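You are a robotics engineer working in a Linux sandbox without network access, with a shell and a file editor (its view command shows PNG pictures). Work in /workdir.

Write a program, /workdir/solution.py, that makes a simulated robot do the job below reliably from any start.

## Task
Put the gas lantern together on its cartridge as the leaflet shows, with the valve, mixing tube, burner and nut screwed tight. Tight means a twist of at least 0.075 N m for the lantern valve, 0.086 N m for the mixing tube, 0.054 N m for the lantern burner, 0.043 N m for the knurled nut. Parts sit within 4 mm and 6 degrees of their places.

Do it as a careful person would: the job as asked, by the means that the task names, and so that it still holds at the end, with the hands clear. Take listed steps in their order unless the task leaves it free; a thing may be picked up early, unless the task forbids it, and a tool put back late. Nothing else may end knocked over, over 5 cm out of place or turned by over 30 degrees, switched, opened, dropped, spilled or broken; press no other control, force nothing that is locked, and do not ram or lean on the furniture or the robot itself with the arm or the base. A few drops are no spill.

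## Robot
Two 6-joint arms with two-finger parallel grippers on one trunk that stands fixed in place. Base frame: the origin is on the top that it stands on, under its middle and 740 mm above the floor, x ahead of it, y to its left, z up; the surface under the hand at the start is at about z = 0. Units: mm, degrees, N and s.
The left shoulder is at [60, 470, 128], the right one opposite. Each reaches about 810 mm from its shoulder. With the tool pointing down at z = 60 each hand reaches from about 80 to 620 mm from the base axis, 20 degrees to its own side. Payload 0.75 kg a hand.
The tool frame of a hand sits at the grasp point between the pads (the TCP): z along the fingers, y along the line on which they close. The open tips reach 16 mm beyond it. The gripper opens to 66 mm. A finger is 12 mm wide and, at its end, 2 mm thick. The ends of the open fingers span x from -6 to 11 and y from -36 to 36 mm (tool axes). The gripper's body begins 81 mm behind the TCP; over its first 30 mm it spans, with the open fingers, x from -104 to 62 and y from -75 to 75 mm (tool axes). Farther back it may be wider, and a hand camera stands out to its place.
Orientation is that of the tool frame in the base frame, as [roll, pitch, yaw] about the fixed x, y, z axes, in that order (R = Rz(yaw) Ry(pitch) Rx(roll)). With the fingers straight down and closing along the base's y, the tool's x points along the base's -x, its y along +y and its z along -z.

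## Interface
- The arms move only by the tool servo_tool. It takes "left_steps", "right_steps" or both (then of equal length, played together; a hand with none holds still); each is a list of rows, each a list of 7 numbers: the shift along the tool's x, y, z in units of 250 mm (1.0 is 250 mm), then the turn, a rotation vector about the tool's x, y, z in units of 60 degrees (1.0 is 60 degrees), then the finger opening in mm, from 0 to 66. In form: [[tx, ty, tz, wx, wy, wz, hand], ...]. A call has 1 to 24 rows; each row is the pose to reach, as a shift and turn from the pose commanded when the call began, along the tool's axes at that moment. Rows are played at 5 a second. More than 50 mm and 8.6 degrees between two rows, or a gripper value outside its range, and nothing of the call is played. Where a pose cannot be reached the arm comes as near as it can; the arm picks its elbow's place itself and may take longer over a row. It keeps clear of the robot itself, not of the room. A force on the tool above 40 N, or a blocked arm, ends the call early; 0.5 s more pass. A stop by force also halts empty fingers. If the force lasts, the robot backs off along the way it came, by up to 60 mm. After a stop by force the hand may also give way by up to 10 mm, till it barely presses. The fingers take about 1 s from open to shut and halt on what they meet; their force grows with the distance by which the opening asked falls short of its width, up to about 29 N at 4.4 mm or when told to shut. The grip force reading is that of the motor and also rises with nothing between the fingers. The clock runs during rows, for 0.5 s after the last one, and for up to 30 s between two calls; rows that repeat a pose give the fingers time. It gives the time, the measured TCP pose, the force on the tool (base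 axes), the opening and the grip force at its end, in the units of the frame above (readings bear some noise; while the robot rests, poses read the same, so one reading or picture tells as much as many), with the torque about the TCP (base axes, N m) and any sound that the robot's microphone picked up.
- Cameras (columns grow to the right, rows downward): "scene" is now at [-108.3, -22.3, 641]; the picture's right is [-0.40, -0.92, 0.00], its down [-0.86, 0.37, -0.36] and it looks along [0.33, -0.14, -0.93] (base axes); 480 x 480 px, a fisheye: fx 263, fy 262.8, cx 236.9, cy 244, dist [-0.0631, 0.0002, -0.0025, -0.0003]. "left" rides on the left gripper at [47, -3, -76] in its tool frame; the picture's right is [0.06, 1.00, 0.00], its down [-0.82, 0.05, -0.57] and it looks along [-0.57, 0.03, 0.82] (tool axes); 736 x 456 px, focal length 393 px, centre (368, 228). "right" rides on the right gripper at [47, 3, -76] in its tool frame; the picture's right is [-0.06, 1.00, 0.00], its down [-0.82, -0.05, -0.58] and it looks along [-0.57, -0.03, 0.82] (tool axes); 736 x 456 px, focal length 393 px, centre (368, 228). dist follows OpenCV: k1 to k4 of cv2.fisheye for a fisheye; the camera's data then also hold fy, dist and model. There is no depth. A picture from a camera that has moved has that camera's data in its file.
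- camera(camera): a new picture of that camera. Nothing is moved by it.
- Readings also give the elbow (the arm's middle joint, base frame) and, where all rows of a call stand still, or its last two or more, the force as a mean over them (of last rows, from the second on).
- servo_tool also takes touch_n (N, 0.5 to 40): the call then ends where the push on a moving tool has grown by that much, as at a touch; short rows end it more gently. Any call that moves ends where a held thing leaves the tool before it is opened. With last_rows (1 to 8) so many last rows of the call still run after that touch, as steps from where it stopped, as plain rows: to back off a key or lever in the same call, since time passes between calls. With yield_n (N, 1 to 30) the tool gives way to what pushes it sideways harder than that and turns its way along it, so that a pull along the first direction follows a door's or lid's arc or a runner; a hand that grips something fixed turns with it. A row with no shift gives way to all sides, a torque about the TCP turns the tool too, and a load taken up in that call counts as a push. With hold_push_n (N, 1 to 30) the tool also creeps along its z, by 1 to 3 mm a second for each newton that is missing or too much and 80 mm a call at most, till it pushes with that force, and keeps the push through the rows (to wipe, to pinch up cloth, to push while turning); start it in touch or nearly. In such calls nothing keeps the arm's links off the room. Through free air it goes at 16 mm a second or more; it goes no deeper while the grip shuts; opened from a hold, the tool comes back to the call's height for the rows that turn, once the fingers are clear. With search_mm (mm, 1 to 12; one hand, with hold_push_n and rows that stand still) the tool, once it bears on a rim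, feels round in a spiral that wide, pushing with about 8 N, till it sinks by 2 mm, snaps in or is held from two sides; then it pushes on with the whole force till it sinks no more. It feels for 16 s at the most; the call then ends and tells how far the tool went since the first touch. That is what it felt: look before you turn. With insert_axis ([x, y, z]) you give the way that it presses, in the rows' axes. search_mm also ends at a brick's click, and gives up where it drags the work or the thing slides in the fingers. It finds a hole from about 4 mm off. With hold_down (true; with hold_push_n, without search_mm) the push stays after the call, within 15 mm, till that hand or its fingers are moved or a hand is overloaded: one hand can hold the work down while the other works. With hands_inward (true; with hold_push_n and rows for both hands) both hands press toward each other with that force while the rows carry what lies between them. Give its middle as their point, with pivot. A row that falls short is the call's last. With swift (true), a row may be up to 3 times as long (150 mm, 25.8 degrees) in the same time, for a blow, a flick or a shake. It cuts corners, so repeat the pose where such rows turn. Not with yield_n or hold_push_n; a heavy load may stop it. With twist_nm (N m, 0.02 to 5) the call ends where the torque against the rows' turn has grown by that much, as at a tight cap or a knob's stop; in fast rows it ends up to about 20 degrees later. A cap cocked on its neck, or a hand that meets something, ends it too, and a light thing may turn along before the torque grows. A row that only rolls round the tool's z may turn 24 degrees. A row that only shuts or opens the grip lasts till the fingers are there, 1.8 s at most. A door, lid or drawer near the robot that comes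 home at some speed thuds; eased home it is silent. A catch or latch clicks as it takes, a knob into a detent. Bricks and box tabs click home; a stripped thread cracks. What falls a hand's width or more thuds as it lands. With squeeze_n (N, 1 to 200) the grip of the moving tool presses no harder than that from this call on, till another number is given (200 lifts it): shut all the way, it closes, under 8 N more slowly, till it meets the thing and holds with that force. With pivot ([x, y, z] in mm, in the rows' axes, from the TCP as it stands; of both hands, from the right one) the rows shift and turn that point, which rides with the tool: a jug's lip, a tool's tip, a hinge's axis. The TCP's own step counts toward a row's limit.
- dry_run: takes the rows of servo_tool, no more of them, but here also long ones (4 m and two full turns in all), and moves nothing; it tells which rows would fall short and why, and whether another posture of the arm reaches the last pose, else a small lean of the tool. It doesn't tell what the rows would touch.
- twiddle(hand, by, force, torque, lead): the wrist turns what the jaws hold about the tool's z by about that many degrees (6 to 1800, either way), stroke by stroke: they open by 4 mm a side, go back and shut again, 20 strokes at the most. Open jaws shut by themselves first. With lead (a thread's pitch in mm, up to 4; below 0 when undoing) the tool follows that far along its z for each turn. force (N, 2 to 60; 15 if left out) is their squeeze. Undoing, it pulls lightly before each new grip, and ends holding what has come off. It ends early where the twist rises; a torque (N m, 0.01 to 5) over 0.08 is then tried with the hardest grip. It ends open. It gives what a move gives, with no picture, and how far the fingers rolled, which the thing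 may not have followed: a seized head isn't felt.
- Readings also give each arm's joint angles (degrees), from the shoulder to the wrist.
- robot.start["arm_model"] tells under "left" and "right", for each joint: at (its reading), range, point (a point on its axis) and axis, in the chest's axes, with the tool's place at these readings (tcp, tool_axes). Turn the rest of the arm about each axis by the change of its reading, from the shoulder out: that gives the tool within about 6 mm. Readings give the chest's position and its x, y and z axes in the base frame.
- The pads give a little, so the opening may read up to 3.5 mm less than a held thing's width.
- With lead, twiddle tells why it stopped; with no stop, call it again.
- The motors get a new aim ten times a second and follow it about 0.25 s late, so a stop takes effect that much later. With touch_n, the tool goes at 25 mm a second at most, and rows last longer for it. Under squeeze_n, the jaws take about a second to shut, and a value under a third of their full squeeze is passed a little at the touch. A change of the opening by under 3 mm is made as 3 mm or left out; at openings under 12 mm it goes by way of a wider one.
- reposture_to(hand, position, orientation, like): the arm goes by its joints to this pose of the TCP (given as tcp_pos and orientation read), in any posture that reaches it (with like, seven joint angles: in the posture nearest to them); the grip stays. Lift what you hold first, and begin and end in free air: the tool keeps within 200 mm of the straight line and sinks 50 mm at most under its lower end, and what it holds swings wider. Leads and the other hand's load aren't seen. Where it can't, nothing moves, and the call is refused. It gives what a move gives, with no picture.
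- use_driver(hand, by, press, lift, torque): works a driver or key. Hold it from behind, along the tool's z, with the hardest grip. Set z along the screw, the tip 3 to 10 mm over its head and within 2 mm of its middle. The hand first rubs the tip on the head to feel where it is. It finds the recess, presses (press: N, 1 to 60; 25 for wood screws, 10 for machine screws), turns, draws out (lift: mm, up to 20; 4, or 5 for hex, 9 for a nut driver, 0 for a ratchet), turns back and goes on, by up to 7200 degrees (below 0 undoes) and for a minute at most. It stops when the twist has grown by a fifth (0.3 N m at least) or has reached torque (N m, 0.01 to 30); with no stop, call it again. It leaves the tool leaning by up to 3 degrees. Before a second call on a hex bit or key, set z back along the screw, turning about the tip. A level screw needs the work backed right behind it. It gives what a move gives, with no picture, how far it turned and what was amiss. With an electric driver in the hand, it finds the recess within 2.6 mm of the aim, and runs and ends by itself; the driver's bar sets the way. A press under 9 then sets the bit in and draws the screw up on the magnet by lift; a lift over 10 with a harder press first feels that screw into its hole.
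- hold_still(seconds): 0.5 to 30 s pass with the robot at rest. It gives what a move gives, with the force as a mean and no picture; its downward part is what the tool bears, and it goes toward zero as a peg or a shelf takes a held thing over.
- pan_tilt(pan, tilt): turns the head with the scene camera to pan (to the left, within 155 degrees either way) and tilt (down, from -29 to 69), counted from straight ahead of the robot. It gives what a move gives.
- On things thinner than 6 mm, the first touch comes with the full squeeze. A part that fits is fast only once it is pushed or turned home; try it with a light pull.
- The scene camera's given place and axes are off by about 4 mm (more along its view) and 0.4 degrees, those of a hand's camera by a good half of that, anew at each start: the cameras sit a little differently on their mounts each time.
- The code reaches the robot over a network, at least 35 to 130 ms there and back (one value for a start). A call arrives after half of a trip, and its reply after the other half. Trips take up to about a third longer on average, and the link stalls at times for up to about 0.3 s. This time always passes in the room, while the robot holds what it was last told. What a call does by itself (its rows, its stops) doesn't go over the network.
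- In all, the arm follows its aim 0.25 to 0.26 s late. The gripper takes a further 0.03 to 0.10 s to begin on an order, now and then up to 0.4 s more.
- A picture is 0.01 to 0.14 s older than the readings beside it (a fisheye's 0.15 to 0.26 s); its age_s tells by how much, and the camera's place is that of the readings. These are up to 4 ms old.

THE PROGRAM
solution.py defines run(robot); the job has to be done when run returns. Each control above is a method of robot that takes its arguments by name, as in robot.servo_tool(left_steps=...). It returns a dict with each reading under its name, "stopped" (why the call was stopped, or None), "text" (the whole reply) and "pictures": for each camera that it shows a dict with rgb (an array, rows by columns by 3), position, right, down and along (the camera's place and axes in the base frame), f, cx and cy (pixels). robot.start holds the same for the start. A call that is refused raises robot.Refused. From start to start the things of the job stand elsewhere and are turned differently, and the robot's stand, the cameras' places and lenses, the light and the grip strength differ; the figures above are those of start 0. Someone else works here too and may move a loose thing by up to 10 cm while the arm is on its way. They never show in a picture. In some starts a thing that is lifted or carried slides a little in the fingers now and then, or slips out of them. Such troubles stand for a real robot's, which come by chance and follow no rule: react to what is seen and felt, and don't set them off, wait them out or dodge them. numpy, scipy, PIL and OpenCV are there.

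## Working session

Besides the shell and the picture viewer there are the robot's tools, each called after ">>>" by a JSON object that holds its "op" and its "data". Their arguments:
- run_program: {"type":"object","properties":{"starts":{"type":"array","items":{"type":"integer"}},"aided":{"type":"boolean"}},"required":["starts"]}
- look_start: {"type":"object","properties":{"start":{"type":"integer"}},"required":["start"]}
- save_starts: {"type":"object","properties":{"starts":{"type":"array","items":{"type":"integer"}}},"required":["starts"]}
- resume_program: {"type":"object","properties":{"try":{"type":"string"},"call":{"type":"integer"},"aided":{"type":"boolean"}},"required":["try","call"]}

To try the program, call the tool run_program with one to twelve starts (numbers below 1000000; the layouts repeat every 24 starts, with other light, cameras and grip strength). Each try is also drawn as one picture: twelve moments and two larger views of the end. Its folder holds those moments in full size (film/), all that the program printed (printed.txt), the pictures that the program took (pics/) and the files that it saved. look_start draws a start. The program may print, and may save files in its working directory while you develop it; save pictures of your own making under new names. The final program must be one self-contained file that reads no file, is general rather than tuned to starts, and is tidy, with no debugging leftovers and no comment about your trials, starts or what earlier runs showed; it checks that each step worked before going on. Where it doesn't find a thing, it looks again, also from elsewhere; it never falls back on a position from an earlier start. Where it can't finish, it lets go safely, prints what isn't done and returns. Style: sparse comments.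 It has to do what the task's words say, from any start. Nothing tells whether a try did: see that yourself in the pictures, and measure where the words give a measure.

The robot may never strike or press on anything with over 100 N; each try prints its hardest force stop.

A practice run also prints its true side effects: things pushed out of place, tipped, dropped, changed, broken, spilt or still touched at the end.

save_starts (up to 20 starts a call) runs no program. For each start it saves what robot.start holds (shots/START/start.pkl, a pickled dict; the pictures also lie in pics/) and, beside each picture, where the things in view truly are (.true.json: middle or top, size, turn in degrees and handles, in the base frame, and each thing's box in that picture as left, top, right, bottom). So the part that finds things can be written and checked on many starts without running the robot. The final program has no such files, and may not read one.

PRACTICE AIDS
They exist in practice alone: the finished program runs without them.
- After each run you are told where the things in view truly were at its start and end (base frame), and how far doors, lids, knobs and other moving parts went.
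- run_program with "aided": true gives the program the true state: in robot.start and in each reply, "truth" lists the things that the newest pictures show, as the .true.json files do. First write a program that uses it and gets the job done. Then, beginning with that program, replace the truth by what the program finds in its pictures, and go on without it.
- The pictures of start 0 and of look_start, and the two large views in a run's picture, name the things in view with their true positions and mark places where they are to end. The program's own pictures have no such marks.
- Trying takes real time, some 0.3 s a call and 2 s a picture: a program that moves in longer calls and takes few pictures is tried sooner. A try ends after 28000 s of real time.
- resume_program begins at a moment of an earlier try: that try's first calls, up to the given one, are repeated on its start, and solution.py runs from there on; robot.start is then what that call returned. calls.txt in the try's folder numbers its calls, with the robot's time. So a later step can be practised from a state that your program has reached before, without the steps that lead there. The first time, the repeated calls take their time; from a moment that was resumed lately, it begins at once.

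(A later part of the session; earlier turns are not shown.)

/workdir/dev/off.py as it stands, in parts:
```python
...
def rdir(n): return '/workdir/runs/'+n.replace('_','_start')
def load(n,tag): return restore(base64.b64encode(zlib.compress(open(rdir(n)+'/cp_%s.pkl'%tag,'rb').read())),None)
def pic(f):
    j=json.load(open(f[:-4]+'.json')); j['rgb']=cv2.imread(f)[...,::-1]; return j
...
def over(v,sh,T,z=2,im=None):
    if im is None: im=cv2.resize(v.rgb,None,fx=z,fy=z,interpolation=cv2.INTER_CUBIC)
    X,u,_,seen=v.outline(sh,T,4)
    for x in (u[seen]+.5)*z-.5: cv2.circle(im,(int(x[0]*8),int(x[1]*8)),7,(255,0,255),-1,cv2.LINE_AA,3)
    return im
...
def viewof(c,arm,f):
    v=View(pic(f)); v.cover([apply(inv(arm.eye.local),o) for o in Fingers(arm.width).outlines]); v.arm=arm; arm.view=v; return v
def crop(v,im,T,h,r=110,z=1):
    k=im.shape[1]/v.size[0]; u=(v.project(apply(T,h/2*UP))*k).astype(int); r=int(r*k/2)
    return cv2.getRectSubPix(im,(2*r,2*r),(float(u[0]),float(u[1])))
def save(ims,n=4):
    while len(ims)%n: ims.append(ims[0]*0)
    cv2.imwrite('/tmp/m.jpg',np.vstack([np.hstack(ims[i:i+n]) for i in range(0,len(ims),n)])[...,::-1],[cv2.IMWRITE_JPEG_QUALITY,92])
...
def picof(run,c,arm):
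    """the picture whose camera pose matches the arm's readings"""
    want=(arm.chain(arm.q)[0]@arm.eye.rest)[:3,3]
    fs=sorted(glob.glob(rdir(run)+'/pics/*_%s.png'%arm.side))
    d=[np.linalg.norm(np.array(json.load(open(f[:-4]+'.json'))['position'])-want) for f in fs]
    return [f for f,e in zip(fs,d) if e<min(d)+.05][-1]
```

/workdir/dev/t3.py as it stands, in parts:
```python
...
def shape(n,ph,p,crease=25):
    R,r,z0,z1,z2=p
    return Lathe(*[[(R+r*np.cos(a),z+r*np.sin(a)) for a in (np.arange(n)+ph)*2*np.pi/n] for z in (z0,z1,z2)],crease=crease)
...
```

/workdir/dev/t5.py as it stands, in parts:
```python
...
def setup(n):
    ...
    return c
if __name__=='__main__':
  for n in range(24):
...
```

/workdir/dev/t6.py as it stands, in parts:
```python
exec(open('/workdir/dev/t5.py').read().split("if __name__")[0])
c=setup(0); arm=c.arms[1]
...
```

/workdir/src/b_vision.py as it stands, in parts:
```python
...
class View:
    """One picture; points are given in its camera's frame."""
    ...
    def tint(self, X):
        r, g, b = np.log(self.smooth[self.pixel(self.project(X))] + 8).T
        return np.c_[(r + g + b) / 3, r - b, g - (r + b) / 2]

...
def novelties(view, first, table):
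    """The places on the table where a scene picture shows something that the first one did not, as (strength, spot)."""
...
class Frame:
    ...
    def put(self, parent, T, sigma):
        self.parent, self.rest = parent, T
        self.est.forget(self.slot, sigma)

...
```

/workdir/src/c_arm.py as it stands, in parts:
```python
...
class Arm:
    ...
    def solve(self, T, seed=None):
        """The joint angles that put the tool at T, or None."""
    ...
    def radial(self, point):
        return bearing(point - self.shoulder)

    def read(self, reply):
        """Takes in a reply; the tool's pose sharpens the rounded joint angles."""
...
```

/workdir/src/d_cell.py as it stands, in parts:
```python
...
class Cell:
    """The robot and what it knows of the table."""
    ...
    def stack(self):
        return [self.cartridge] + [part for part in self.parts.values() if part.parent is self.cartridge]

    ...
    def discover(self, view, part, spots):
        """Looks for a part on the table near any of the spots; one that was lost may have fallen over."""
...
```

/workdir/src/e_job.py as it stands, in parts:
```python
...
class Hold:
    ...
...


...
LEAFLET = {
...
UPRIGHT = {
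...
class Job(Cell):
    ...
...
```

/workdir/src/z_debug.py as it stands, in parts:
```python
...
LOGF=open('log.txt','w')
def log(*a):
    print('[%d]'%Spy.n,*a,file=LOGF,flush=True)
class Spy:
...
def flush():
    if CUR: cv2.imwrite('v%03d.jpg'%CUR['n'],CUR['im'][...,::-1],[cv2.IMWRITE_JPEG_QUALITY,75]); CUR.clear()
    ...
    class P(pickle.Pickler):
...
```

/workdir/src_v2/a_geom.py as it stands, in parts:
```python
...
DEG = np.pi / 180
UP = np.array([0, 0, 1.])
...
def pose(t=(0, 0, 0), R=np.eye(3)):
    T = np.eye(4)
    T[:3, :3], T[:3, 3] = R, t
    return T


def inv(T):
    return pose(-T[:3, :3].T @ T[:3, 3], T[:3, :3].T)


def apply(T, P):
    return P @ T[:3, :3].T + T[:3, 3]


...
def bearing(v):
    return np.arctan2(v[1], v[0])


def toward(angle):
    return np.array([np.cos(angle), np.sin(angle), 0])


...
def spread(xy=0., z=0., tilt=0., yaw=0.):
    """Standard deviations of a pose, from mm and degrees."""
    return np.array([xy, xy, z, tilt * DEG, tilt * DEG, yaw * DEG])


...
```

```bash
    def face(self, arm, point, distance, spins=(0, 40, -40, 80, -80), leans=(0, 15, 30), opening=66):
        """Takes the camera to where it shows a point between the fingers; tells whether there is such a place."""
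        hull, obstacles = self.hull(arm, opening), self.obstacles()
        for extra, lean, spin in product((0, 45, 90), leans, spins):
            R = hand_axes(arm.radial(point) + spin * DEG, lean * DEG)
            T = pose(point - R @ (arm.eye.local[:3, 3] + (distance + extra) * np.array([-.42, 0, .91])), R)
            q = arm.solve(T)
            if q is not None and self.clearance(arm, q, hull, obstacles) > 22 and apply(T, hull)[:, 2].min() > 110:
                self.travel(arm, T, opening)
                return True
        return False
E
python3 - <<'E'
f='/workdir/src/d_cell.py'; s=open(f).read()
a='''    def travel(self, arm, T, opening=None):
        """Takes the hand to T through free air, by the way that leaves most room."""
        goal = arm.solve(T)
        if goal is None:
            raise Trouble('out of reach')
        for other in self.arms:
            if other is not arm:
                self.park(other)
'''
b='''    def travel(self, arm, T, opening=None):
        for other in self.arms:
            if other is not arm:
                self.park(other)
        self.go(arm, T, opening)

    def go(self, arm, T, opening=None):
        """Takes the hand to T through free air, by the way that leaves most room."""
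        goal = arm.solve(T)
        if goal is None:
            raise Trouble('out of reach')
'''
assert a in s; open(f,'w').write(s.replace(a,b))
f='/workdir/src/c_arm.py'; s=open(f).read(); s=s.replace("        self.parked = False\n","        self.parked = self.calibrated = False\n"); open(f,'w').write(s)
E
cat > src/e_job.py <<'E'


# ---------------------------------------------------------------- the job

class Hold:
    """The finger tips take a part at the height tips, side from its axis, and then read width."""

    def __init__(self, tips, width, opening, side=0., squeeze=200, leans=(0, 15, 30, 45)):
        self.tips, self.width, self.opening, self.side = tips, width, opening, side
        self.squeeze, self.leans = squeeze, np.radians(leans)

    def tool(self, stance, heading, lean):
        R, corner = hand_axes(heading, lean), 7.5 if lean >= 0 else -1.7
        x, depth = corner * abs(np.sin(lean)), max(abs(lean) / DEG - 55, 0) / 8
        return stance @ pose((self.tips + (corner - x) * np.sin(lean)) * UP + R @ [-x, self.side, depth - 16], R)


class Step:
    """Where a part goes.

    It is centred on the part onto. Its foot has to find its way in at the heights gates, comes to lie at rest and
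    ends at home, down a thread of 1 mm pitch if twist (N m) is to make it tight.
    """

    def __init__(self, onto, gates, rest, home=None, twist=0.):
        self.onto, self.gates, self.rest, self.home, self.twist = onto, gates, rest, home or rest, twist


LEAFLET = {
    'valve': Step('cartridge', [95], 89.2, 86, .075),
    'jet': Step('valve', [129.5], 120.5),
    'seat': Step('valve', [141.5, 129.5], 116.3),
    'tube': Step('valve', [141.5, 129.5], 122.4, 119.2, .086),
    'burner': Step('tube', [174], 168.4, 165.2, .054),
    'mantle': Step('burner', [259], 184),
    'guard': Step('seat', [130.5, 124.5], 118.7),
    'globe': Step('seat', [190.5, 124.8], 118.7),
    'shield': Step('burner', [259], 218.8),
    'hood': Step('burner', [259], 224.2),
    'nut': Step('burner', [259], 256, 249.3, .043),
}
UPRIGHT = {
    'valve': Hold(32.5, 14.9, 30), 'jet': Hold(10, 11.2, 26), 'seat': Hold(9.5, 1.5, 16, side=40.9),
    'tube': Hold(9, 26.6, 42), 'burner': Hold(6, 23, 40), 'mantle': Hold(10, 27.3, 42, squeeze=4),
    'guard': Hold(61, 3, 16, side=36.2, leans=(45, 55, 65)),
    'globe': Hold(77, 58.5, 66, squeeze=20, leans=(15, 30, 45, 55, 65)),
    'shield': Hold(5.5, 20.7, 38), 'hood': Hold(15, 35, 52), 'nut': Hold(3.5, 25, 40),
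}
STEEP = (58, 72, -58, -70)
LYING = {
    'valve': Hold(33, 14.9, 28, leans=STEEP), 'jet': Hold(10.5, 11.7, 22, leans=STEEP),
    'tube': Hold(32, 13.2, 28, leans=STEEP), 'burner': Hold(4, 23, 38, leans=STEEP),
    'mantle': Hold(9, 27.3, 42, squeeze=4, leans=STEEP), 'guard': Hold(61, 3, 16, side=36.2, leans=(50, 58, -58)),
    'globe': Hold(80, 58.5, 66, squeeze=20, leans=STEEP), 'nut': Hold(2, 25, 38, leans=STEEP),
}
FEELERS = [0 * UP, 0 * UP, *1.7 * CIRCLE[[0, 6, 2, 8, 4, 10]], *3.2 * CIRCLE[[1, 7, 3, 9, 5, 11]]]


def hold_of(part):
    return (LYING if part.lying else UPRIGHT)[part.name]


def headroom(part, T):
    """How far above the tool pose T open fingers are clear of a part."""
    return max(apply(part.T, part.hull)[:, 2].max() - apply(T, 16 * UP)[2] + 8, 20)


class Job(Cell):
    def __init__(self, robot):
        super().__init__(robot)
        self.holder = self.parts['holder']
        self.parts['jet'].put(self.holder, pose(4 * UP), spread(.1, .2, .3))
        self.refound = False

    def top(self):
        return max(part.foot[2] + part.shape.height for part in self.stack())

    def axis(self, part, z):
        """The point at the height z on the axis that a part is to be centred on."""
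        base = self.parts[LEAFLET[part.name].onto]
        return apply(base.T, (z - base.foot[2]) * UP)

    def over_lantern(self, part):
        return np.linalg.norm((part.foot - self.cartridge.foot)[:2]) < 22

    # ---- planning

    def best_heading(self, arm, part, stance, lean, lift, near, headings=None):
        """The best rating and heading with which the arm can hold a part at stance, and lift above it."""
        hold, radial, best = hold_of(part), arm.radial(stance[:3, 3]), (-np.inf, None)
        hull, obstacles, everything = arm.body(hold.opening), self.obstacles(part, *near), self.obstacles(part)
        hand = hull[:, 2] < -30
        for heading in radial + np.arange(-165, 166, 15) * DEG if headings is None else headings:
            T = hold.tool(stance, heading, lean)
            P, high = apply(T, hull), lift or headroom(part, T)
            room = min(P[hand, 2].min(), *(self.room(P + z * UP, obstacles) for z in (0, high / 2, high)))
            rating = -3 * abs(wrap(heading_of(T) - radial)) - 6 * abs(lean)
            if room < -4 * part.lying or P[:, 2].min() < -1 or min(room, 22) + rating <= best[0]:
                continue
            ends = [arm.solve(raised(T, z)) for z in (0, high)]
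            if off_cylinders(P[hand], everything) < 3 or any(q is None for q in ends):
                continue
            spare = min(self.elbow_room(arm, q, hull, everything) for q in ends)
            strain = max(6 * abs(q[3]) + 20 * max(40 * DEG - q[2], 0) + 50 * max(16 * DEG - abs(q[4]), 0) for q in ends)
            if spare > 0:
                best = max(best, (min(room, spare, 22) + rating - strain - 15 * (ends[0][4] * ends[1][4] < 0), heading))
        return best

    def plan(self, part):
        """The arm that is to take a part, its lean, and its headings at the part and at the lantern."""
        step, best = LEAFLET[part.name], (-np.inf, None)
        near = self.stack() if part.parent is self.cartridge else [part.parent]
        for arm, lean in product(self.arms, hold_of(part).leans):
            headings = None
            if part.lying:
                headings = np.pi * (lean < 0) + np.radians([0] if part.name == 'jet' else [0, 14, -14])
            elif part.name == 'jet':
                headings = bearing(part.T[:, 0]) + np.arange(6) * np.pi / 3
            there = self.best_heading(arm, part, pose(self.axis(part, step.home)), lean, self.top() - step.home + 16,
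                                      self.stack())
            if there[0] + 22 > best[0]:
                here = self.best_heading(arm, part, part.stance, lean, None, near, headings)
                rating = here[0] + there[0] - 6 * (step.twist * abs(lean) > 0) - 9 * part.tried.count((arm, lean))
                if rating > best[0]:
                    best = (rating, (arm, lean, here[1], there[1]))
        if best[1] is None:
            raise Trouble('no arm can take it to the lantern')
        log('plan', part.name, '%.1f' % best[0], best[1][0].side, np.degrees(best[1][1:]), 'lying' * int(part.lying))  #D
        return best[1]

    def holding(self, arm, foot, heading):
        """The tool pose that has the held part upright at foot."""
        local = arm.held.local
        up = local[:3, 2]
        side = unit(np.array([0, 1., 0]) - up[1] * up)
        R = rot(heading * UP) @ np.array([np.cross(side, up), side, up])
        return pose(foot - R @ local[:3, 3], R)

    def marks(self, view):
        """The firm parts of the lantern that a view shows best, each with its share in sight."""
        shares = [(self.in_sight(view, part), part) for part in self.stack()
                  if part is self.cartridge or part.done and part.name not in FAINT]
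        return sorted((pair for pair in shares if pair[0] > .15), key=lambda pair: -pair[0])[:3]

    def vantage(self, arm, T, heading):
        """A pose beside T from which the camera shows the lantern past the load."""
        now, best = arm.q, (-np.inf, T)
        hull, obstacles = self.hull(arm), self.obstacles()
        nods = (0, 25) if T[2, 0] < -.75 else (0,)
        for nod, distance, turn in product(nods, (25, 70, 130, 200), (0, 40, -40, 80, -80)):
            distance += arm.held.shape.radius
            S = pose(nod * UP - distance * toward(heading + turn * DEG)) @ T @ pose(R=rot([0, nod * DEG, 0]))
            q = arm.solve(S)
            if q is not None and self.clearance(arm, q, hull, obstacles) > 10:
                arm.q = q
                rating = min(sum(share for share, _ in self.marks(arm.view)), 1.3) - distance / 250 - nod / 80
                arm.q = now
                best = max(best, (rating, S), key=lambda pair: pair[0])
        log('   vantage %.2f' % best[0], best[1][:3, 3] - T[:3, 3])  #D
        return best[1]

    # ---- taking

    def watch(self, arm, part):
        """Measures a part and the lantern in a new picture; tells for each whether it was seen."""
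        view = self.snap(arm)
        if part is arm.held:
            caged = part.name == 'globe' and part.foot[2] < LEAFLET['globe'].gates[0]
            self.est.loosen(part.slot, .2 * part.slack * (not caged))
            return caged or self.track(view, part), any([self.track(view, mark) for _, mark in self.marks(view)])
        lantern = any([self.track(view, mark) for _, mark in self.marks(view)])
        return self.track(view, part), lantern

    def straddle(self, arm, part, heading, lean):
        """Brings the open fingers down around a part."""
        hold, sought = hold_of(part), self.holder if part.parent is self.holder else part
        high = headroom(part, hold.tool(part.stance, heading, lean))
        above = raised(hold.tool(part.stance, heading, lean), high) @ pose(-40 * UP)
        self.travel(arm, arm.within_reach(above), hold.opening)
        for z in (high, 5):
            view = self.snap(arm)
            if not self.track(view, sought):
                self.withdraw(arm, 50)
                self.doubt(arm, sought)
                raise Trouble('it is not where it was')
            if z == high:
                self.refresh(view, sought)
            arm.glide(arm.within_reach(raised(hold.tool(part.stance, heading, lean), z)), 8)

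    def doubt(self, arm, part):
        """Has a part that was missed looked for again."""
        if part.parent is self.cartridge:
            self.inspect(arm, part)
        else:
            (part.parent or part).lose()

    def close_on(self, arm, part, heading, lean):
        hold = arm.hold = hold_of(part)
        T = hold.tool(part.stance, heading, lean)
        arm.poise(T, (0, 0, 14))
        arm.sink(arm.at(arm.q)[2, 3] - T[2, 3])
        arm.ease()
        arm.grip(0, 7, squeeze_n=hold.squeeze)
        log('   closed', gap(arm.at(arm.q), T)[:3], 'width', arm.width)  #D
        if abs(arm.width - hold.width) > 2.5:
            arm.grip(hold.opening)
            self.withdraw(arm, headroom(part, T) + 20)
            self.doubt(arm, part)
            raise Trouble('the fingers did not get hold of it')
        on_corners = part.name == 'jet' and arm.width > 12
        held = inv(arm.tool.T) @ part.stance @ pose(R=rot((heading + on_corners * 30 * DEG) * UP))
        held[1, 3] = -hold.side
        part.put(arm.tool, held, .6 * spread(1, 1, 1, 1))
        self.est.loosen(part.slot, .7 * part.slack)
        part.found, arm.held, arm.grasp = True, part, arm.width

    def take(self, part):
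        """Picks a part up; gives the arm that holds it."""
        arm, lean, heading, arm.heading = self.plan(part)
        self.straddle(arm, part, heading, lean)
        part.tried.append((arm, lean))
        self.close_on(arm, part, heading, lean)
        if self.over_lantern(part):
            self.lift_off(arm)
        else:
            arm.taken = arm.at(arm.q)
            arm.glide(raised(arm.taken, 13))
            arm.glide(arm.within_reach(raised(arm.taken, 13) @ pose(-25 * UP)))
        seen = self.track(self.snap(arm), part)
        log('held', seen, part.local[:3, 3], np.degrees(np.arcsin(part.local[:2, 2])), 'width', arm.width, tru(part.name))  #D
        checkpoint(self, part.name + '_held')  #D
        return arm

    def withdraw(self, arm, distance):
        arm.glide(arm.within_reach(arm.at(arm.q) @ pose(-distance * UP)))

    def lift_off(self, arm):
        """Raises a load above the lantern."""
        arm.glide(arm.within_reach(raised(arm.at(arm.q), max(self.top() + 12 - arm.held.foot[2], 1))))

    def put_back(self, arm):
        """Sets a load down where it was taken."""
        part = arm.held
        self.travel(arm, arm.within_reach(raised(arm.taken, 20) @ pose(-25 * UP)))
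        arm.glide(raised(arm.taken, 20))
        arm.glide(raised(arm.taken, 5), 4)
        arm.poise(arm.taken, tries=2)
        arm.sink(arm.at(arm.q)[2, 3] - arm.taken[2, 3], 1)
        self.leave(arm)
        part.lose()

    # ---- placing

    def lower(self, arm, part):
        """Brings the held part down the lantern's axis till it rests."""
        step, shift = LEAFLET[part.name], FEELERS[0]

        def aim(z):
            return self.holding(arm, self.axis(part, z) + shift, arm.heading)

        self.travel(arm, self.vantage(arm, arm.within_reach(aim(self.top() + 14)), arm.heading))
        held, lantern = self.watch(arm, part)
        show(self, arm, 'vantage %s %s' % (held, lantern))  #D
        if not (held or part.name in FAINT):
            raise Trouble('it is not seen in the hand')
        if not (lantern or self.refound):
            self.cartridge.lose()
            self.refound = True
            raise Trouble('the lantern is not where it was')
        self.lift_off(arm)
        arm.glide(arm.within_reach(aim(self.top() + 11)))
        for gate in step.gates:
            through = max(gate - 4.5, (gate + step.rest) / 2)
            if part.foot[2] > gate + 16:
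                arm.glide(aim(gate + 6), 6)
            for shift in FEELERS:
                self.watch(arm, part)
                arm.poise(aim(gate), part.local[:3, 3])
                arm.sink(part.foot[2] - max(gate - 7.5, step.rest), 1)
                show(self, arm, 'gate')  #D
                if abs(arm.width - arm.grasp) > 2:
                    raise Trouble('it was wrenched in the fingers')
                if part.foot[2] < through:
                    break
                arm.glide(aim(gate + 5))
            else:
                raise Trouble('it does not go on')
        self.watch(arm, part)
        if part.foot[2] > through + 1:
            raise Trouble('it slid in the fingers')
        if part.foot[2] > step.rest + 12:
            shift = FEELERS[0]
            arm.glide(aim(step.rest + 6), 6)
            arm.poise(aim(step.rest), part.local[:3, 3], tries=1)
        arm.sink(max(part.foot[2] - step.rest, 0), 2.5)
        part.turned, self.refound = 0., False
        show(self, arm, 'rests')  #D

    def release(self, arm):
        """Opens the fingers on the part, which then counts to the lantern."""
        part = arm.held
        T, arm.held = inv(self.cartridge.T) @ part.T, None
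        foot = T[:3, 3] * ([0, 0, 1] if np.hypot(*T[:2, 3]) < 22 else 1)
        part.put(self.cartridge, pose(foot, rot(bearing(T[:, 0]) * UP)), spread(1.2 if part.name in FAINT else .3, 1.5, .6))
        self.est.loosen(self.cartridge.slot, spread(.7))
        arm.ease()
        arm.grip(arm.hold.opening)

    def leave(self, arm):
        clear = min(arm.held.shape.height - arm.hold.tips, 50) + 22
        self.release(arm)
        self.withdraw(arm, clear)

    def stroke(self, arm, part):
        """Turns the held part on; tells whether it got 'tight', 'slips' at the thread's end, or is still 'free'."""
        step, begin = LEAFLET[part.name], arm.rolled
        pace = (9 if part.turned < (step.rest - step.home - 1.4) * 2 * np.pi else 4) * DEG
        arm.sink(0, 6)
        while arm.rolled < 147 * DEG and arm.roll(150 * DEG - arm.rolled, pace, twist_nm=.06):
            # Pressing keeps the cartridge from turning along.
            arm.sink(0, 14)
            firm, twists = arm.roll(13 * DEG, DEG, twist_nm=max(1.25 * step.twist, .06)), []
            arm.sink(0, 14)
            for _ in range(3):
                arm.roll(1.2 * DEG)
                twists.append(arm.twist())
            show(self, arm, 'twists %s %s lag %.2f' % (firm, np.array(twists) * 1e3, (arm.aim - arm.q)[5] / DEG))  #D
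            if firm and max(twists) > step.twist + .025:
                return 'tight'
            if np.mean(twists) > .065:
                return 'slips'
            arm.ease()
            arm.sink(0, 6)
        part.turned += arm.rolled - begin
        show(self, arm, 'stroke lag %.2f' % ((arm.aim - arm.q)[5] / DEG))  #D
        return 'free'

    def screw(self, arm, part):
        """Turns a part that rests on its thread clockwise till it is tight; gives the arm that did it."""
        step, results = LEAFLET[part.name], []
        if arm.held and not (np.abs(part.local[:2, 2]).max() < 1.5 * DEG and abs(part.local[0, 3]) < 2):
            self.leave(arm)
        if not arm.held:
            _, heading, arm = max(((*self.best_heading(arm, part, part.stance, 0, 6, self.stack()), arm)
                                   for arm in self.arms), key=lambda choice: choice[0])
            if heading is None:
                raise Trouble('no arm can turn it')
            self.straddle(arm, part, heading, 0)
            self.close_on(arm, part, heading, 0)
        while True:
            try:
                results.append(self.stroke(arm, part))
            finally:
                self.release(arm)
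            tight = results[-1] == 'tight' or results.count('slips') == 3
            if tight or len(results) > step.rest - step.home + 5:
                break
            arm.roll(-168 * DEG - arm.rolled)
            self.watch(arm, part)
            log('   now at', part.local[:3, 3], tru(part.name), tru('cartridge'))  #D
            self.close_on(arm, part, heading_of(arm.at(arm.q)), 0)
        self.withdraw(arm, min(part.shape.height - arm.hold.tips, 50) + 22)
        if not tight:
            raise Trouble('it does not get tight')
        return arm

    def sits(self, part, top):
        """Tells whether a part is known to be on the lantern's axis, between its home and the height top."""
        T = part.local
        return (part.parent is self.cartridge and LEAFLET[part.name].home - 2.6 < T[2, 3] < top + 2.6
                and np.hypot(*T[:2, 3]) < 3.2 and T[2, 2] > np.cos(4 * DEG))

    def inspect(self, arm, part):
        """Looks at a part on the lantern, from other sides too if need be; tells whether it is home."""
        step, seen = LEAFLET[part.name], False
        for spins in (None, (0, 25, -25), (45, 25), (-45, -25)):
            distance = 165 + self.top() - part.middle[2] + part.shape.radius / 2
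            if spins is None or self.face(arm, part.middle, distance, spins, (15, 30, 45, 60)):
                if self.watch(arm, part)[0]:
                    seen = True
                    log('inspect', part.local[:3, 3] - step.home * UP, np.degrees(part.local[:2, 2]), tru(part.name), tru('cartridge'))  #D
                    if self.sits(part, step.home):
                        return True
        if not seen:
            part.lose()
        return False

    # ---- the whole

    def search(self):
        """Looks for all parts that are still needed and not known."""
        missing = [part for part in self.parts.values() if not part.found and part.parent is None
                   and (part is not self.holder or self.parts['jet'].parent is part)]
        if not missing:
            return
        for arm in self.arms:
            self.park(arm)
        self.overview(missing)
        for arm in self.arms:
            if not arm.calibrated:
                self.calibrate(arm)
        self.survey([part for part in missing if part.name != 'globe'])
        self.survey([part for part in missing if part.name == 'globe'])
        state(self)  #D

    def mount(self, part):
        step = LEAFLET[part.name]
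        self.search()
        if not self.cartridge.found:
            raise Trouble('the cartridge was not found')
        if not (self.holder if part.parent is self.holder else part).found:
            raise Trouble('it was not found')
        arm = next((arm for arm in self.arms if arm.held), None)
        if self.sits(part, step.rest):
            arm = part.tried[-1][0]
        else:
            arm = arm or self.take(part)
            self.lower(arm, part)
            if not step.twist:
                self.leave(arm)
        if step.twist:
            arm = self.screw(arm, part)
        if not self.inspect(arm, part):
            raise Trouble('it does not sit right')
        part.done = True

    def recover(self, afresh):
        """Frees the hands after a step has failed; a load that is still held is put back if afresh."""
        for arm in self.arms:
            part = arm.held
            if part is None:
                continue
            over = self.over_lantern(part)
            if arm.width > max(arm.grasp - 5, arm.grasp / 2):
                arm.grasp = arm.width
                if over:
                    self.lift_off(arm)
                if afresh:
                    self.put_back(arm)
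                continue
            self.leave(arm)
            if over:
                part.put(self.cartridge, pose(LEAFLET[part.name].rest * UP), spread(.5, 1.5, .6))
                self.inspect(arm, part)
            else:
                part.lose()

    def assemble(self, part):
        """Mounts a part, trying again after each trouble."""
        for attempt in range(7):
            try:
                if attempt:
                    self.recover(attempt in (3, 5) and part.name != 'jet')
                self.mount(part)
                checkpoint(self, part.name)  #D
                return
            except Trouble as trouble:
                print('%s: %s' % (part.name, trouble))
                trouble_seen(self, part.name, trouble)  #D

    def finish(self):
        """Lets go of what is still held and takes the hands away."""
        for _ in range(3):
            try:
                self.recover(True)
                for arm in self.arms:
                    self.park(arm)
                return
            except Trouble as trouble:
                print('clearing up: %s' % trouble)

    def work(self):
        for name in LEAFLET:
            if not self.parts[name].done:
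                self.assemble(self.parts[name])
            if not self.parts[name].done:
                break
        self.finish()
        left = [name for name in LEAFLET if not self.parts[name].done]
        print('Not done: ' + ', '.join(left) if left else 'The lantern is put together.')
E
cat > dev/x6.py <<'E'
def run(robot):
    robot=Spy(robot)
    try:
        c=restore(CP,robot) if 'CP' in globals() else Job(robot)
        if 'patch' in globals(): patch(c)
        c.work()
        robot.camera(camera='scene')
        log('END',[n for n in LEAFLET if not c.parts[n].done],'cpu',time.process_time())
    finally: flush()
E
python3 - <<'E'
f='/workdir/src/z_debug.py'; s=open(f).read()
s=s.replace("    views=[a.view for a in c.arms]\n","    views=[a.view for a in c.arms]; first=c.first; c.first=first and first.picture\n")
s=s.replace("    log('CHECKPOINT',tag); c.robot=r\n","    log('CHECKPOINT',tag); c.robot=r; c.first=first\n")
s=s.replace("    for a in c.arms: a.robot=robot\n","    for a in c.arms: a.robot=robot\n    if getattr(c,'first',None): c.first=View(c.first)\n")
s=s.replace("np.linalg.norm(p.foot[:2]-t['centre'][:2])>16","np.linalg.norm(p.middle[:2]-t['centre'][:2])>16")
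s=s.replace("out.append('%s WRONG %s %s'%(p.name,p.foot[:2],tru(p.name)))","out.append('%s WRONG %s %s'%(p.name,p.middle[:2],tru(p.name)))\n        elif p.lying: out.append('%s LYING %s'%(p.name,p.middle[:2]))")
open(f,'w').write(s)
E
./build.sh src/z_debug.py dev/x6.py; time python3 dev/t5.py
```

```text
0 [170.  -0.] va:l0 je:l0 se:l0 tu:l0 bu:l0 ma:l15 gu:r45 gl:r30 sh:r15 ho:r15 nu:r15
1 [170.  -0.] va:l0 je:l15 se:l0 tu:l0 bu:l0 ma:l15 gu:r45 gl:r30 sh:r15 ho:r15 nu:r15
2 [170.  50.] va:l0 je:l0 se:l0 tu:l0 bu:l0 ma:l0 gu:l45 gl:r30 sh:r30 ho:r30 nu:r15
3 [170.  -0.] va:r0 je:l0 se:l0 tu:l0 bu:l0 ma:l15 gu:l45 gl:r30 sh:r15 ho:r15 nu:r30
4 [170.  -0.] va:l30 je:l0 se:l0 tu:l0 bu:l0 ma:l15 gu:l45 gl:r30 sh:r15 ho:r15 nu:r15
5 [170.  -0.] va:l0 je:l0 se:l0 tu:l0 bu:l0 ma:l15 gu:l45 gl:r30 sh:r15 ho:r15 nu:r15
6 [170.  -0.] va:l0 je:l15 se:l0 tu:l0 bu:l0 ma:l15 gu:l45 gl:r30 sh:r15 ho:r15 nu:r15
7 [170.  50.] va:l30 je:l0 se:l0 tu:l0 bu:l0 ma:l0 gu:l45 gl:r30 sh:l15 ho:r30 nu:r15
8 [170.  50.] va:l0 je:l0 se:l0 tu:l0 bu:l0 ma:l0 gu:l45 gl:r30 sh:r15 ho:r30 nu:r15
9 [170.  -0.] va:l30 je:l0 se:l0 tu:l0 bu:l0 ma:l15 gu:l45 gl:r30 sh:r15 ho:r15 nu:r15
10 [ 129. -100.] va:r0 je:r0 se:r0 tu:r0 bu:r0 ma:r0 gu:l45 gl:r45 sh:l30 ho:l30 nu:r0
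11 [170.  -0.] va:l0 je:l0 se:l0 tu:l0 bu:l0 ma:l15 gu:l45 gl:r30 sh:r15 ho:r15 nu:r15
12 [170.  -0.] va:l0 je:l0 se:l0 tu:l0 bu:l0 ma:l15 gu:l45 gl:r30 sh:r15 ho:r15 nu:r30
13 [170.  -0.] va:l0 je:l0 se:l0 tu:l0 bu:l0 ma:l15 gu:l45 gl:r30 sh:r15 ho:r15 nu:r15
14 [170.  -0.] va:r0 je:l0 se:l0 tu:l0 bu:l0 ma:l15 gu:l45 gl:r30 sh:r15 ho:r15 nu:r15
15 [170.  -0.] va:l30 je:l0 se:l0 tu:l0 bu:l0 ma:l15 gu:l45 gl:r30 sh:r15 ho:r15 nu:r30
16 [170.  -0.] va:l0 je:l15 se:l0 tu:l0 bu:l0 ma:l15 gu:l45 gl:r30 sh:r15 ho:r15 nu:r15
17 [170.  -0.] va:l30 je:l0 se:l0 tu:l0 bu:l0 ma:l15 gu:l45 gl:r30 sh:r15 ho:r15 nu:r15
18 [170.  -0.] va:l0 je:l30 se:l0 tu:l0 bu:l0 ma:l15 gu:r45 gl:r30 sh:l15 ho:r15 nu:r15
19 [170.  -0.] va:l0 je:l0 se:l0 tu:l0 bu:l0 ma:l15 gu:l45 gl:r30 sh:r15 ho:r15 nu:r15
20 [170.  -0.] va:l0 je:l15 se:l0 tu:l0 bu:l0 ma:l15 gu:l45 gl:r30 sh:r15 ho:r15 nu:r15
21 [170.  -0.] va:l0 je:l0 se:l0 tu:l0 bu:l0 ma:l15 gu:r45 gl:r30 sh:r15 ho:r15 nu:r15
22 [170.  -0.] va:l0 je:l0 se:l0 tu:l30 bu:l0 ma:l15 gu:l45 gl:r30 sh:r15 ho:r15 nu:r15
23 [170.  -0.] va:l0 je:l0 se:l0 tu:l0 bu:l0 ma:l15 gu:l45 gl:r30 sh:r15 ho:r15 nu:r15
real	2m29.377s
user	2m29.225s
sys	0m0.155s
```

```bash
cd /workdir; cat >> dev/off.py <<'E'
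def upgrade(c):
    c.holder=c.parts['holder']; c.refound=False; c.__dict__.setdefault('first',None)
    for p in c.parts.values(): p.__dict__.setdefault('tried',[]); p.__dict__.setdefault('turned',0.)
    for a in c.arms: a.calibrated=True; a.__dict__.setdefault('hold',None); a.__dict__.setdefault('taken',None)
    return c
E
cat > /tmp/l.py <<'E'
exec(open('/workdir/dev/t5.py').read().split("if __name__")[0])
c=setup(0)
for name in LEAFLET:
    if name!='nut': p=c.parts[name]; p.put(c.cartridge,pose(LEAFLET[name].home*UP),spread()); p.found=True
p=c.parts['nut']; p.put(c.cartridge,pose(256*UP),spread())
for xy in ((170,0),(190,0),(210,0),(230,0),(260,0)):
    c.cartridge.put(None,pose([*xy,0]),spread()); print(xy,[c.best_heading(a,p,p.stance,0,6,c.stack()) for a in c.arms])
ims=[]; rng=np.random.default_rng(0)
TR={'valve':(70,106),'jet':(105,137),'tube':(305,137),'mantle':(257,315),'burner':(386,240),'globe':(240,-250)}
for n in TR:
    k='valve' if n=='jet' else n
    c=upgrade(load('024_3','pic_'+k)); arm=c.arms[n=='globe']; v=viewof(c,arm,picof('024_3',c,arm)); part=c.parts[n]
    c.parts['nut'].found=False
    x0,P0=c.est.x.copy(),c.est.P.copy()
    for t in range(4):
        c.est.x[:],c.est.P[:]=x0,P0
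        part.last=np.array([*TR[n],0.]); t0=time.time()
        spots=[part.last+np.r_[rng.normal(0,12,2),0]]+[part.last+70*toward(a) for a in rng.uniform(0,6.3,3)]
        ok=c.discover(v,part,spots); LOGF.flush()
        print(n,ok,part.lying,part.middle,'yaw %.1f'%(bearing(part.T[:,2])/DEG),'%.1fs'%(time.time()-t0),[l for l in open('/tmp/log.txt') if 'fit' in l][-1].strip())
    T=inv(arm.eye.T)@part.T; ims.append(cv2.resize(crop(v,over(v,part.shape,T,2),T,part.shape.height,240 if part.shape.height>60 else 130),(330,330)))
fs=sorted(glob.glob(rdir('024_3')+'/pics/*scene.png')); print(fs[:3])
first,now=View(pic(fs[1])),View(pic(fs[-1])); table=np.median(now.tint(apply(inv(now.given),np.mgrid[0:400:15,-400:400:15,:1].reshape(3,-1).T)),0)
for s,spot in sorted(novelties(now,first,table),key=lambda t:-t[0]): print('%.2f'%s,spot[:2],end='; ')
save(ims,3)
E
python3 /tmp/l.py
```

```text
(170, 0) [(np.float64(18.30318948407134), np.float64(-1.3409390994421988)), (np.float64(18.38330197672376), np.float64(1.3408446788375687))]
(190, 0) [(np.float64(16.321814367883622), np.float64(-1.301001827841746)), (np.float64(16.43627991915482), np.float64(1.3008924922614695))]
(210, 0) [(-inf, None), (-inf, None)]
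(230, 0) [(-inf, None), (-inf, None)]
(260, 0) [(-inf, None), (-inf, None)]
valve True True [ 82.55 108.04  15.84] yaw 98.8 2.1s [189]    fit valve score 0.65 n 173 share 1.00 d 236 (4.1s)
valve True True [ 82.55 108.03  15.84] yaw 98.8 1.8s [189]    fit valve score 0.65 n 174 share 1.00 d 236 (3.5s)
valve True True [ 82.55 108.04  15.84] yaw 98.8 1.7s [189]    fit valve score 0.65 n 172 share 1.00 d 236 (3.4s)
valve True True [ 82.55 108.04  15.84] yaw 98.7 3.2s [189]    fit valve score 0.65 n 172 share 1.00 d 236 (6.2s)
jet False True [53.09 90.04  5.7 ] yaw -20.0 0.7s [189]    fit jet score 0.50 n 48 share 1.00 d 241 (1.3s)
jet False True [64.64 79.81  5.7 ] yaw -20.0 0.6s [189]    fit jet score 0.49 n 48 share 1.00 d 241 (1.1s)
jet False True [ 35.99 125.29   5.7 ] yaw -20.0 0.7s [189]    fit jet score 0.48 n 48 share 1.00 d 241 (1.4s)
jet False True [ 60.8  191.28   5.7 ] yaw -20.0 0.8s [189]    fit jet score 0.44 n 62 share 1.00 d 233 (1.5s)
tube True True [308.19 138.03  13.68] yaw 128.8 3.8s [191]    fit tube score 0.68 n 137 share 1.00 d 241 (7.6s)
tube True True [308.19 138.03  13.68] yaw 128.8 2.1s [191]    fit tube score 0.68 n 137 share 1.00 d 241 (4.1s)
tube True True [308.19 138.03  13.68] yaw 128.8 2.7s [191]    fit tube score 0.68 n 137 share 1.00 d 241 (5.2s)
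tube True True [308.19 138.03  13.68] yaw 128.8 2.5s [191]    fit tube score 0.68 n 137 share 1.00 d 241 (4.8s)
mantle False True [235.58 381.64  14.  ] yaw -20.0 1.6s [193]    fit mantle score 0.46 n 114 share 1.00 d 223 (3.2s)
mantle False True [312.1  358.17  14.  ] yaw -20.0 1.5s [193]    fit mantle score 0.53 n 115 share 1.00 d 234 (2.9s)
mantle False True [187.   314.46  14.  ] yaw -20.0 1.7s [193]    fit mantle score 0.53 n 115 share 1.00 d 234 (3.3s)
mantle False True [189.06 331.86  14.  ] yaw -20.0 1.4s [193]    fit mantle score 0.53 n 113 share 1.00 d 234 (2.7s)
burner False True [325.28 275.45   8.32] yaw -20.0 6.4s [195]    fit burner score 0.41 n 154 share 1.00 d 247 (12.7s)
burner False True [377.35 170.61   8.32] yaw -20.0 3.2s [195]    fit burner score 0.48 n 154 share 1.00 d 250 (6.2s)
burner False True [455.34 233.01   8.32] yaw -20.0 3.1s [195]    fit burner score 0.46 n 155 share 1.00 d 250 (6.1s)
burner False True [417.31 177.65   8.32] yaw -20.0 2.8s [195]    fit burner score 0.48 n 155 share 1.00 d 250 (5.5s)
globe True True [ 242.78 -249.89   29.7 ] yaw 43.1 8.6s [200]    fit globe score 0.37 n 360 share 1.00 d 198 (16.9s)
globe True True [ 242.71 -249.96   29.91] yaw -136.9 8.2s [200]    fit globe score 0.37 n 356 share 1.00 d 242 (16.3s)
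globe True True [ 242.71 -249.97   29.92] yaw -136.9 9.8s [200]    fit globe score 0.37 n 356 share 1.00 d 242 (19.4s)
globe True True [ 242.77 -249.89   29.69] yaw 43.1 6.8s [200]    fit globe score 0.37 n 356 share 1.00 d 198 (13.4s)
['/workdir/runs/024_start3/pics/000_scene.png', '/workdir/runs/024_start3/pics/004_scene.png', '/workdir/runs/024_start3/pics/147_scene.png']
0.40 [310. 130.]; 0.39 [ 90. 110.]; 0.27 [ 20. -90.]; 0.24 [145. 130.]; 0.23 [260. 315.]; 0.22 [ 240. -270.]; 0.20 [ 110. -450.]; 0.20 [375.  30.]; 0.20 [400. 210.]; 0.20 [  85. -495.]; 0.18 [ 50. 425.]; 0.18 [ -35. -440.]; 0.18 [  0. 475.]; 0.18 [105. 410.]; 0.17 [ -75. -440.]; 0.16 [  25. -445.]; 0.16 [ 350. -320.]; 0.16 [  95. -540.]; 0.16 [155. 485.]; 0.15 [-20. 440.]; 0.15 [-70. 510.]; 0.15 [  65. -420.]; 0.15 [ 95. 520.]; 0.15 [-55. 440.]; 0.14 [ 80. 445.]; 0.14 [ 95. 485.]; 0.13 [-95. 450.]; 0.13 [ -5. 535.]; 0.12 [335. -20.]; 0.12 [150.  40.]; 0.11 [-130.  460.]; 0.11 [ 145. -315.]; 0.11 [-110.  400.]; 0.11 [-130.  535.]; 0.11 [ 415. -510.]; 0.10 [405. -40.]; 0.10 [-130.  170.]; 0.10 [-5. 25.]; 0.10 [ 375. -480.]; 0.10 [ 75. 215.]; 0.09 [345. 260.]; 0.09 [-125.   60.]; 0.09 [-120.  315.]; 0.09 [ 35. 230.]; 0.09 [-120.  265.]; 0.08 [-75.  30.]; 0.08 [ 365. -105.]; 0.08 [ -30. -540.]; 0.08 [-65.   0.]; 0.08 [ 10. -15.]; 0.08 [40. 10.]; 0.08 [ 50. 170.]; 0.08 [ 25. 175.]; 0.07 [-130.   20.]; 0.07 [130. -30.]; 0.07 [-105.  225.]; 0.07 [-80. 220.]; 0.07 [-115. -160.]; 0.07 [155. -40.]; 0.07 [ -70. -510.]; 0.07 [ -95. -540.]; 0.07 [-105.  -75.]; 0.07 [ 465. -110.]; 0.07 [-130. -100.]; 0.07 [235.   0.]; 0.07 [-130. -245.]; 0.07 [380. 415.]; 0.07 [515. 370.]; 0.07 [-85. -30.]; 0.07 [ 400. -180.]; 0.06 [-130. -200.]; 0.06 [ -80. -140.]; 0.06 [345. 535.]; 0.06 [200. 525.]; 
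```

```bash
cd /workdir; cat > /tmp/l.py <<'E'
exec(open('/workdir/dev/t5.py').read().split("if __name__")[0])
c=setup(0); a=c.arms[0]
for x in (170,190,200,210,230):
    for lean in (0,3,6):
        T=UPRIGHT['nut'].tool(pose([x,0,262]),a.radial(np.array([x,0,0])),lean*DEG); a.low[2]=0; q=a.solve(T); print(x,lean,q is not None and q/DEG)
ims=[]; rng=np.random.default_rng(0)
TR={'jet':(120,125),'mantle':(257,315),'burner':(386,240)}
_b=Cell.best_fit
def bf(self,*a,**k):
    global LAST; LAST=_b(self,*a,**k); return LAST
Cell.best_fit=bf
for n in TR:
    k='valve' if n=='jet' else n
    c=upgrade(load('024_3','pic_'+k)); arm=c.arms[n=='globe']; v=viewof(c,arm,picof('024_3',c,arm)); part=c.parts[n]
    c.parts['nut'].found=False
    x0,P0=c.est.x.copy(),c.est.P.copy()
    for t in range(2):
        c.est.x[:],c.est.P[:]=x0,P0
        part.last=np.array([*TR[n],0.]); t0=time.time()
        spots=[part.last+np.r_[rng.normal(0,8,2),0]]
        ok=c.discover(v,part,spots); LOGF.flush(); T=LAST.T; W=arm.eye.T@T
        print(n,ok,W[:3,3],W[:3,2],LAST.tag)
        ims.append(cv2.resize(crop(v,over(v,part.shape,T,5),T,part.shape.height,200 if part.shape.height>60 else 90),(400,400)))
save(ims,3)
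E
python3 /tmp/l.py
```

```text
170 0 [ 76.83  33.6   29.41   0.   117.05  -0.04]
170 3 [ 76.83  28.78  37.86   0.   110.41  -0.04]
170 6 [ 76.83  24.93  44.44   0.   104.69  -0.04]
190 0 [ 74.54  36.69  23.73   0.   119.63  -0.04]
190 3 [ 74.54  30.79  34.39   0.   111.88  -0.04]
190 6 [ 74.54  26.57  41.72   0.   105.77  -0.04]
200 0 [ 73.42  39.21  18.96   0.   121.89  -0.04]
200 3 [ 73.42  32.03  32.19   0.   112.83  -0.04]
200 6 [ 73.42  27.53  40.09   0.   106.43  -0.04]
210 0 False
210 3 [ 72.3   33.5   29.57   0.   113.99  -0.04]
210 6 [ 72.3   28.62  38.24   0.   107.19  -0.04]
230 0 False
230 3 [ 70.12  37.76  21.71   0.   117.6   -0.04]
230 6 [ 70.12  31.25  33.68   0.   109.13  -0.04]
jet False [107.83 121.18   5.77] [ 0.77 -0.64 -0.  ] jet score 0.49 n 62 share 1.00 d 233 (0.6s)
jet False [107.65 121.17   5.44] [ 0.77 -0.64 -0.  ] jet score 0.46 n 62 share 1.00 d 233 (0.3s)
mantle False [249.77 305.1   13.91] [0.83 0.56 0.  ] mantle score 0.34 n 103 share 1.00 d 228 (1.0s)
mantle False [253.01 329.18  14.12] [ 0.45 -0.89 -0.  ] mantle score 0.46 n 113 share 1.00 d 223 (0.7s)
burner False [423.4  210.15  13.26] [-0.72  0.69 -0.12] burner score 0.43 n 154 share 1.00 d 250 (2.6s)
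burner False [423.89 210.3   12.92] [-0.74  0.66 -0.12] burner score 0.48 n 155 share 1.00 d 250 (2.4s)
```

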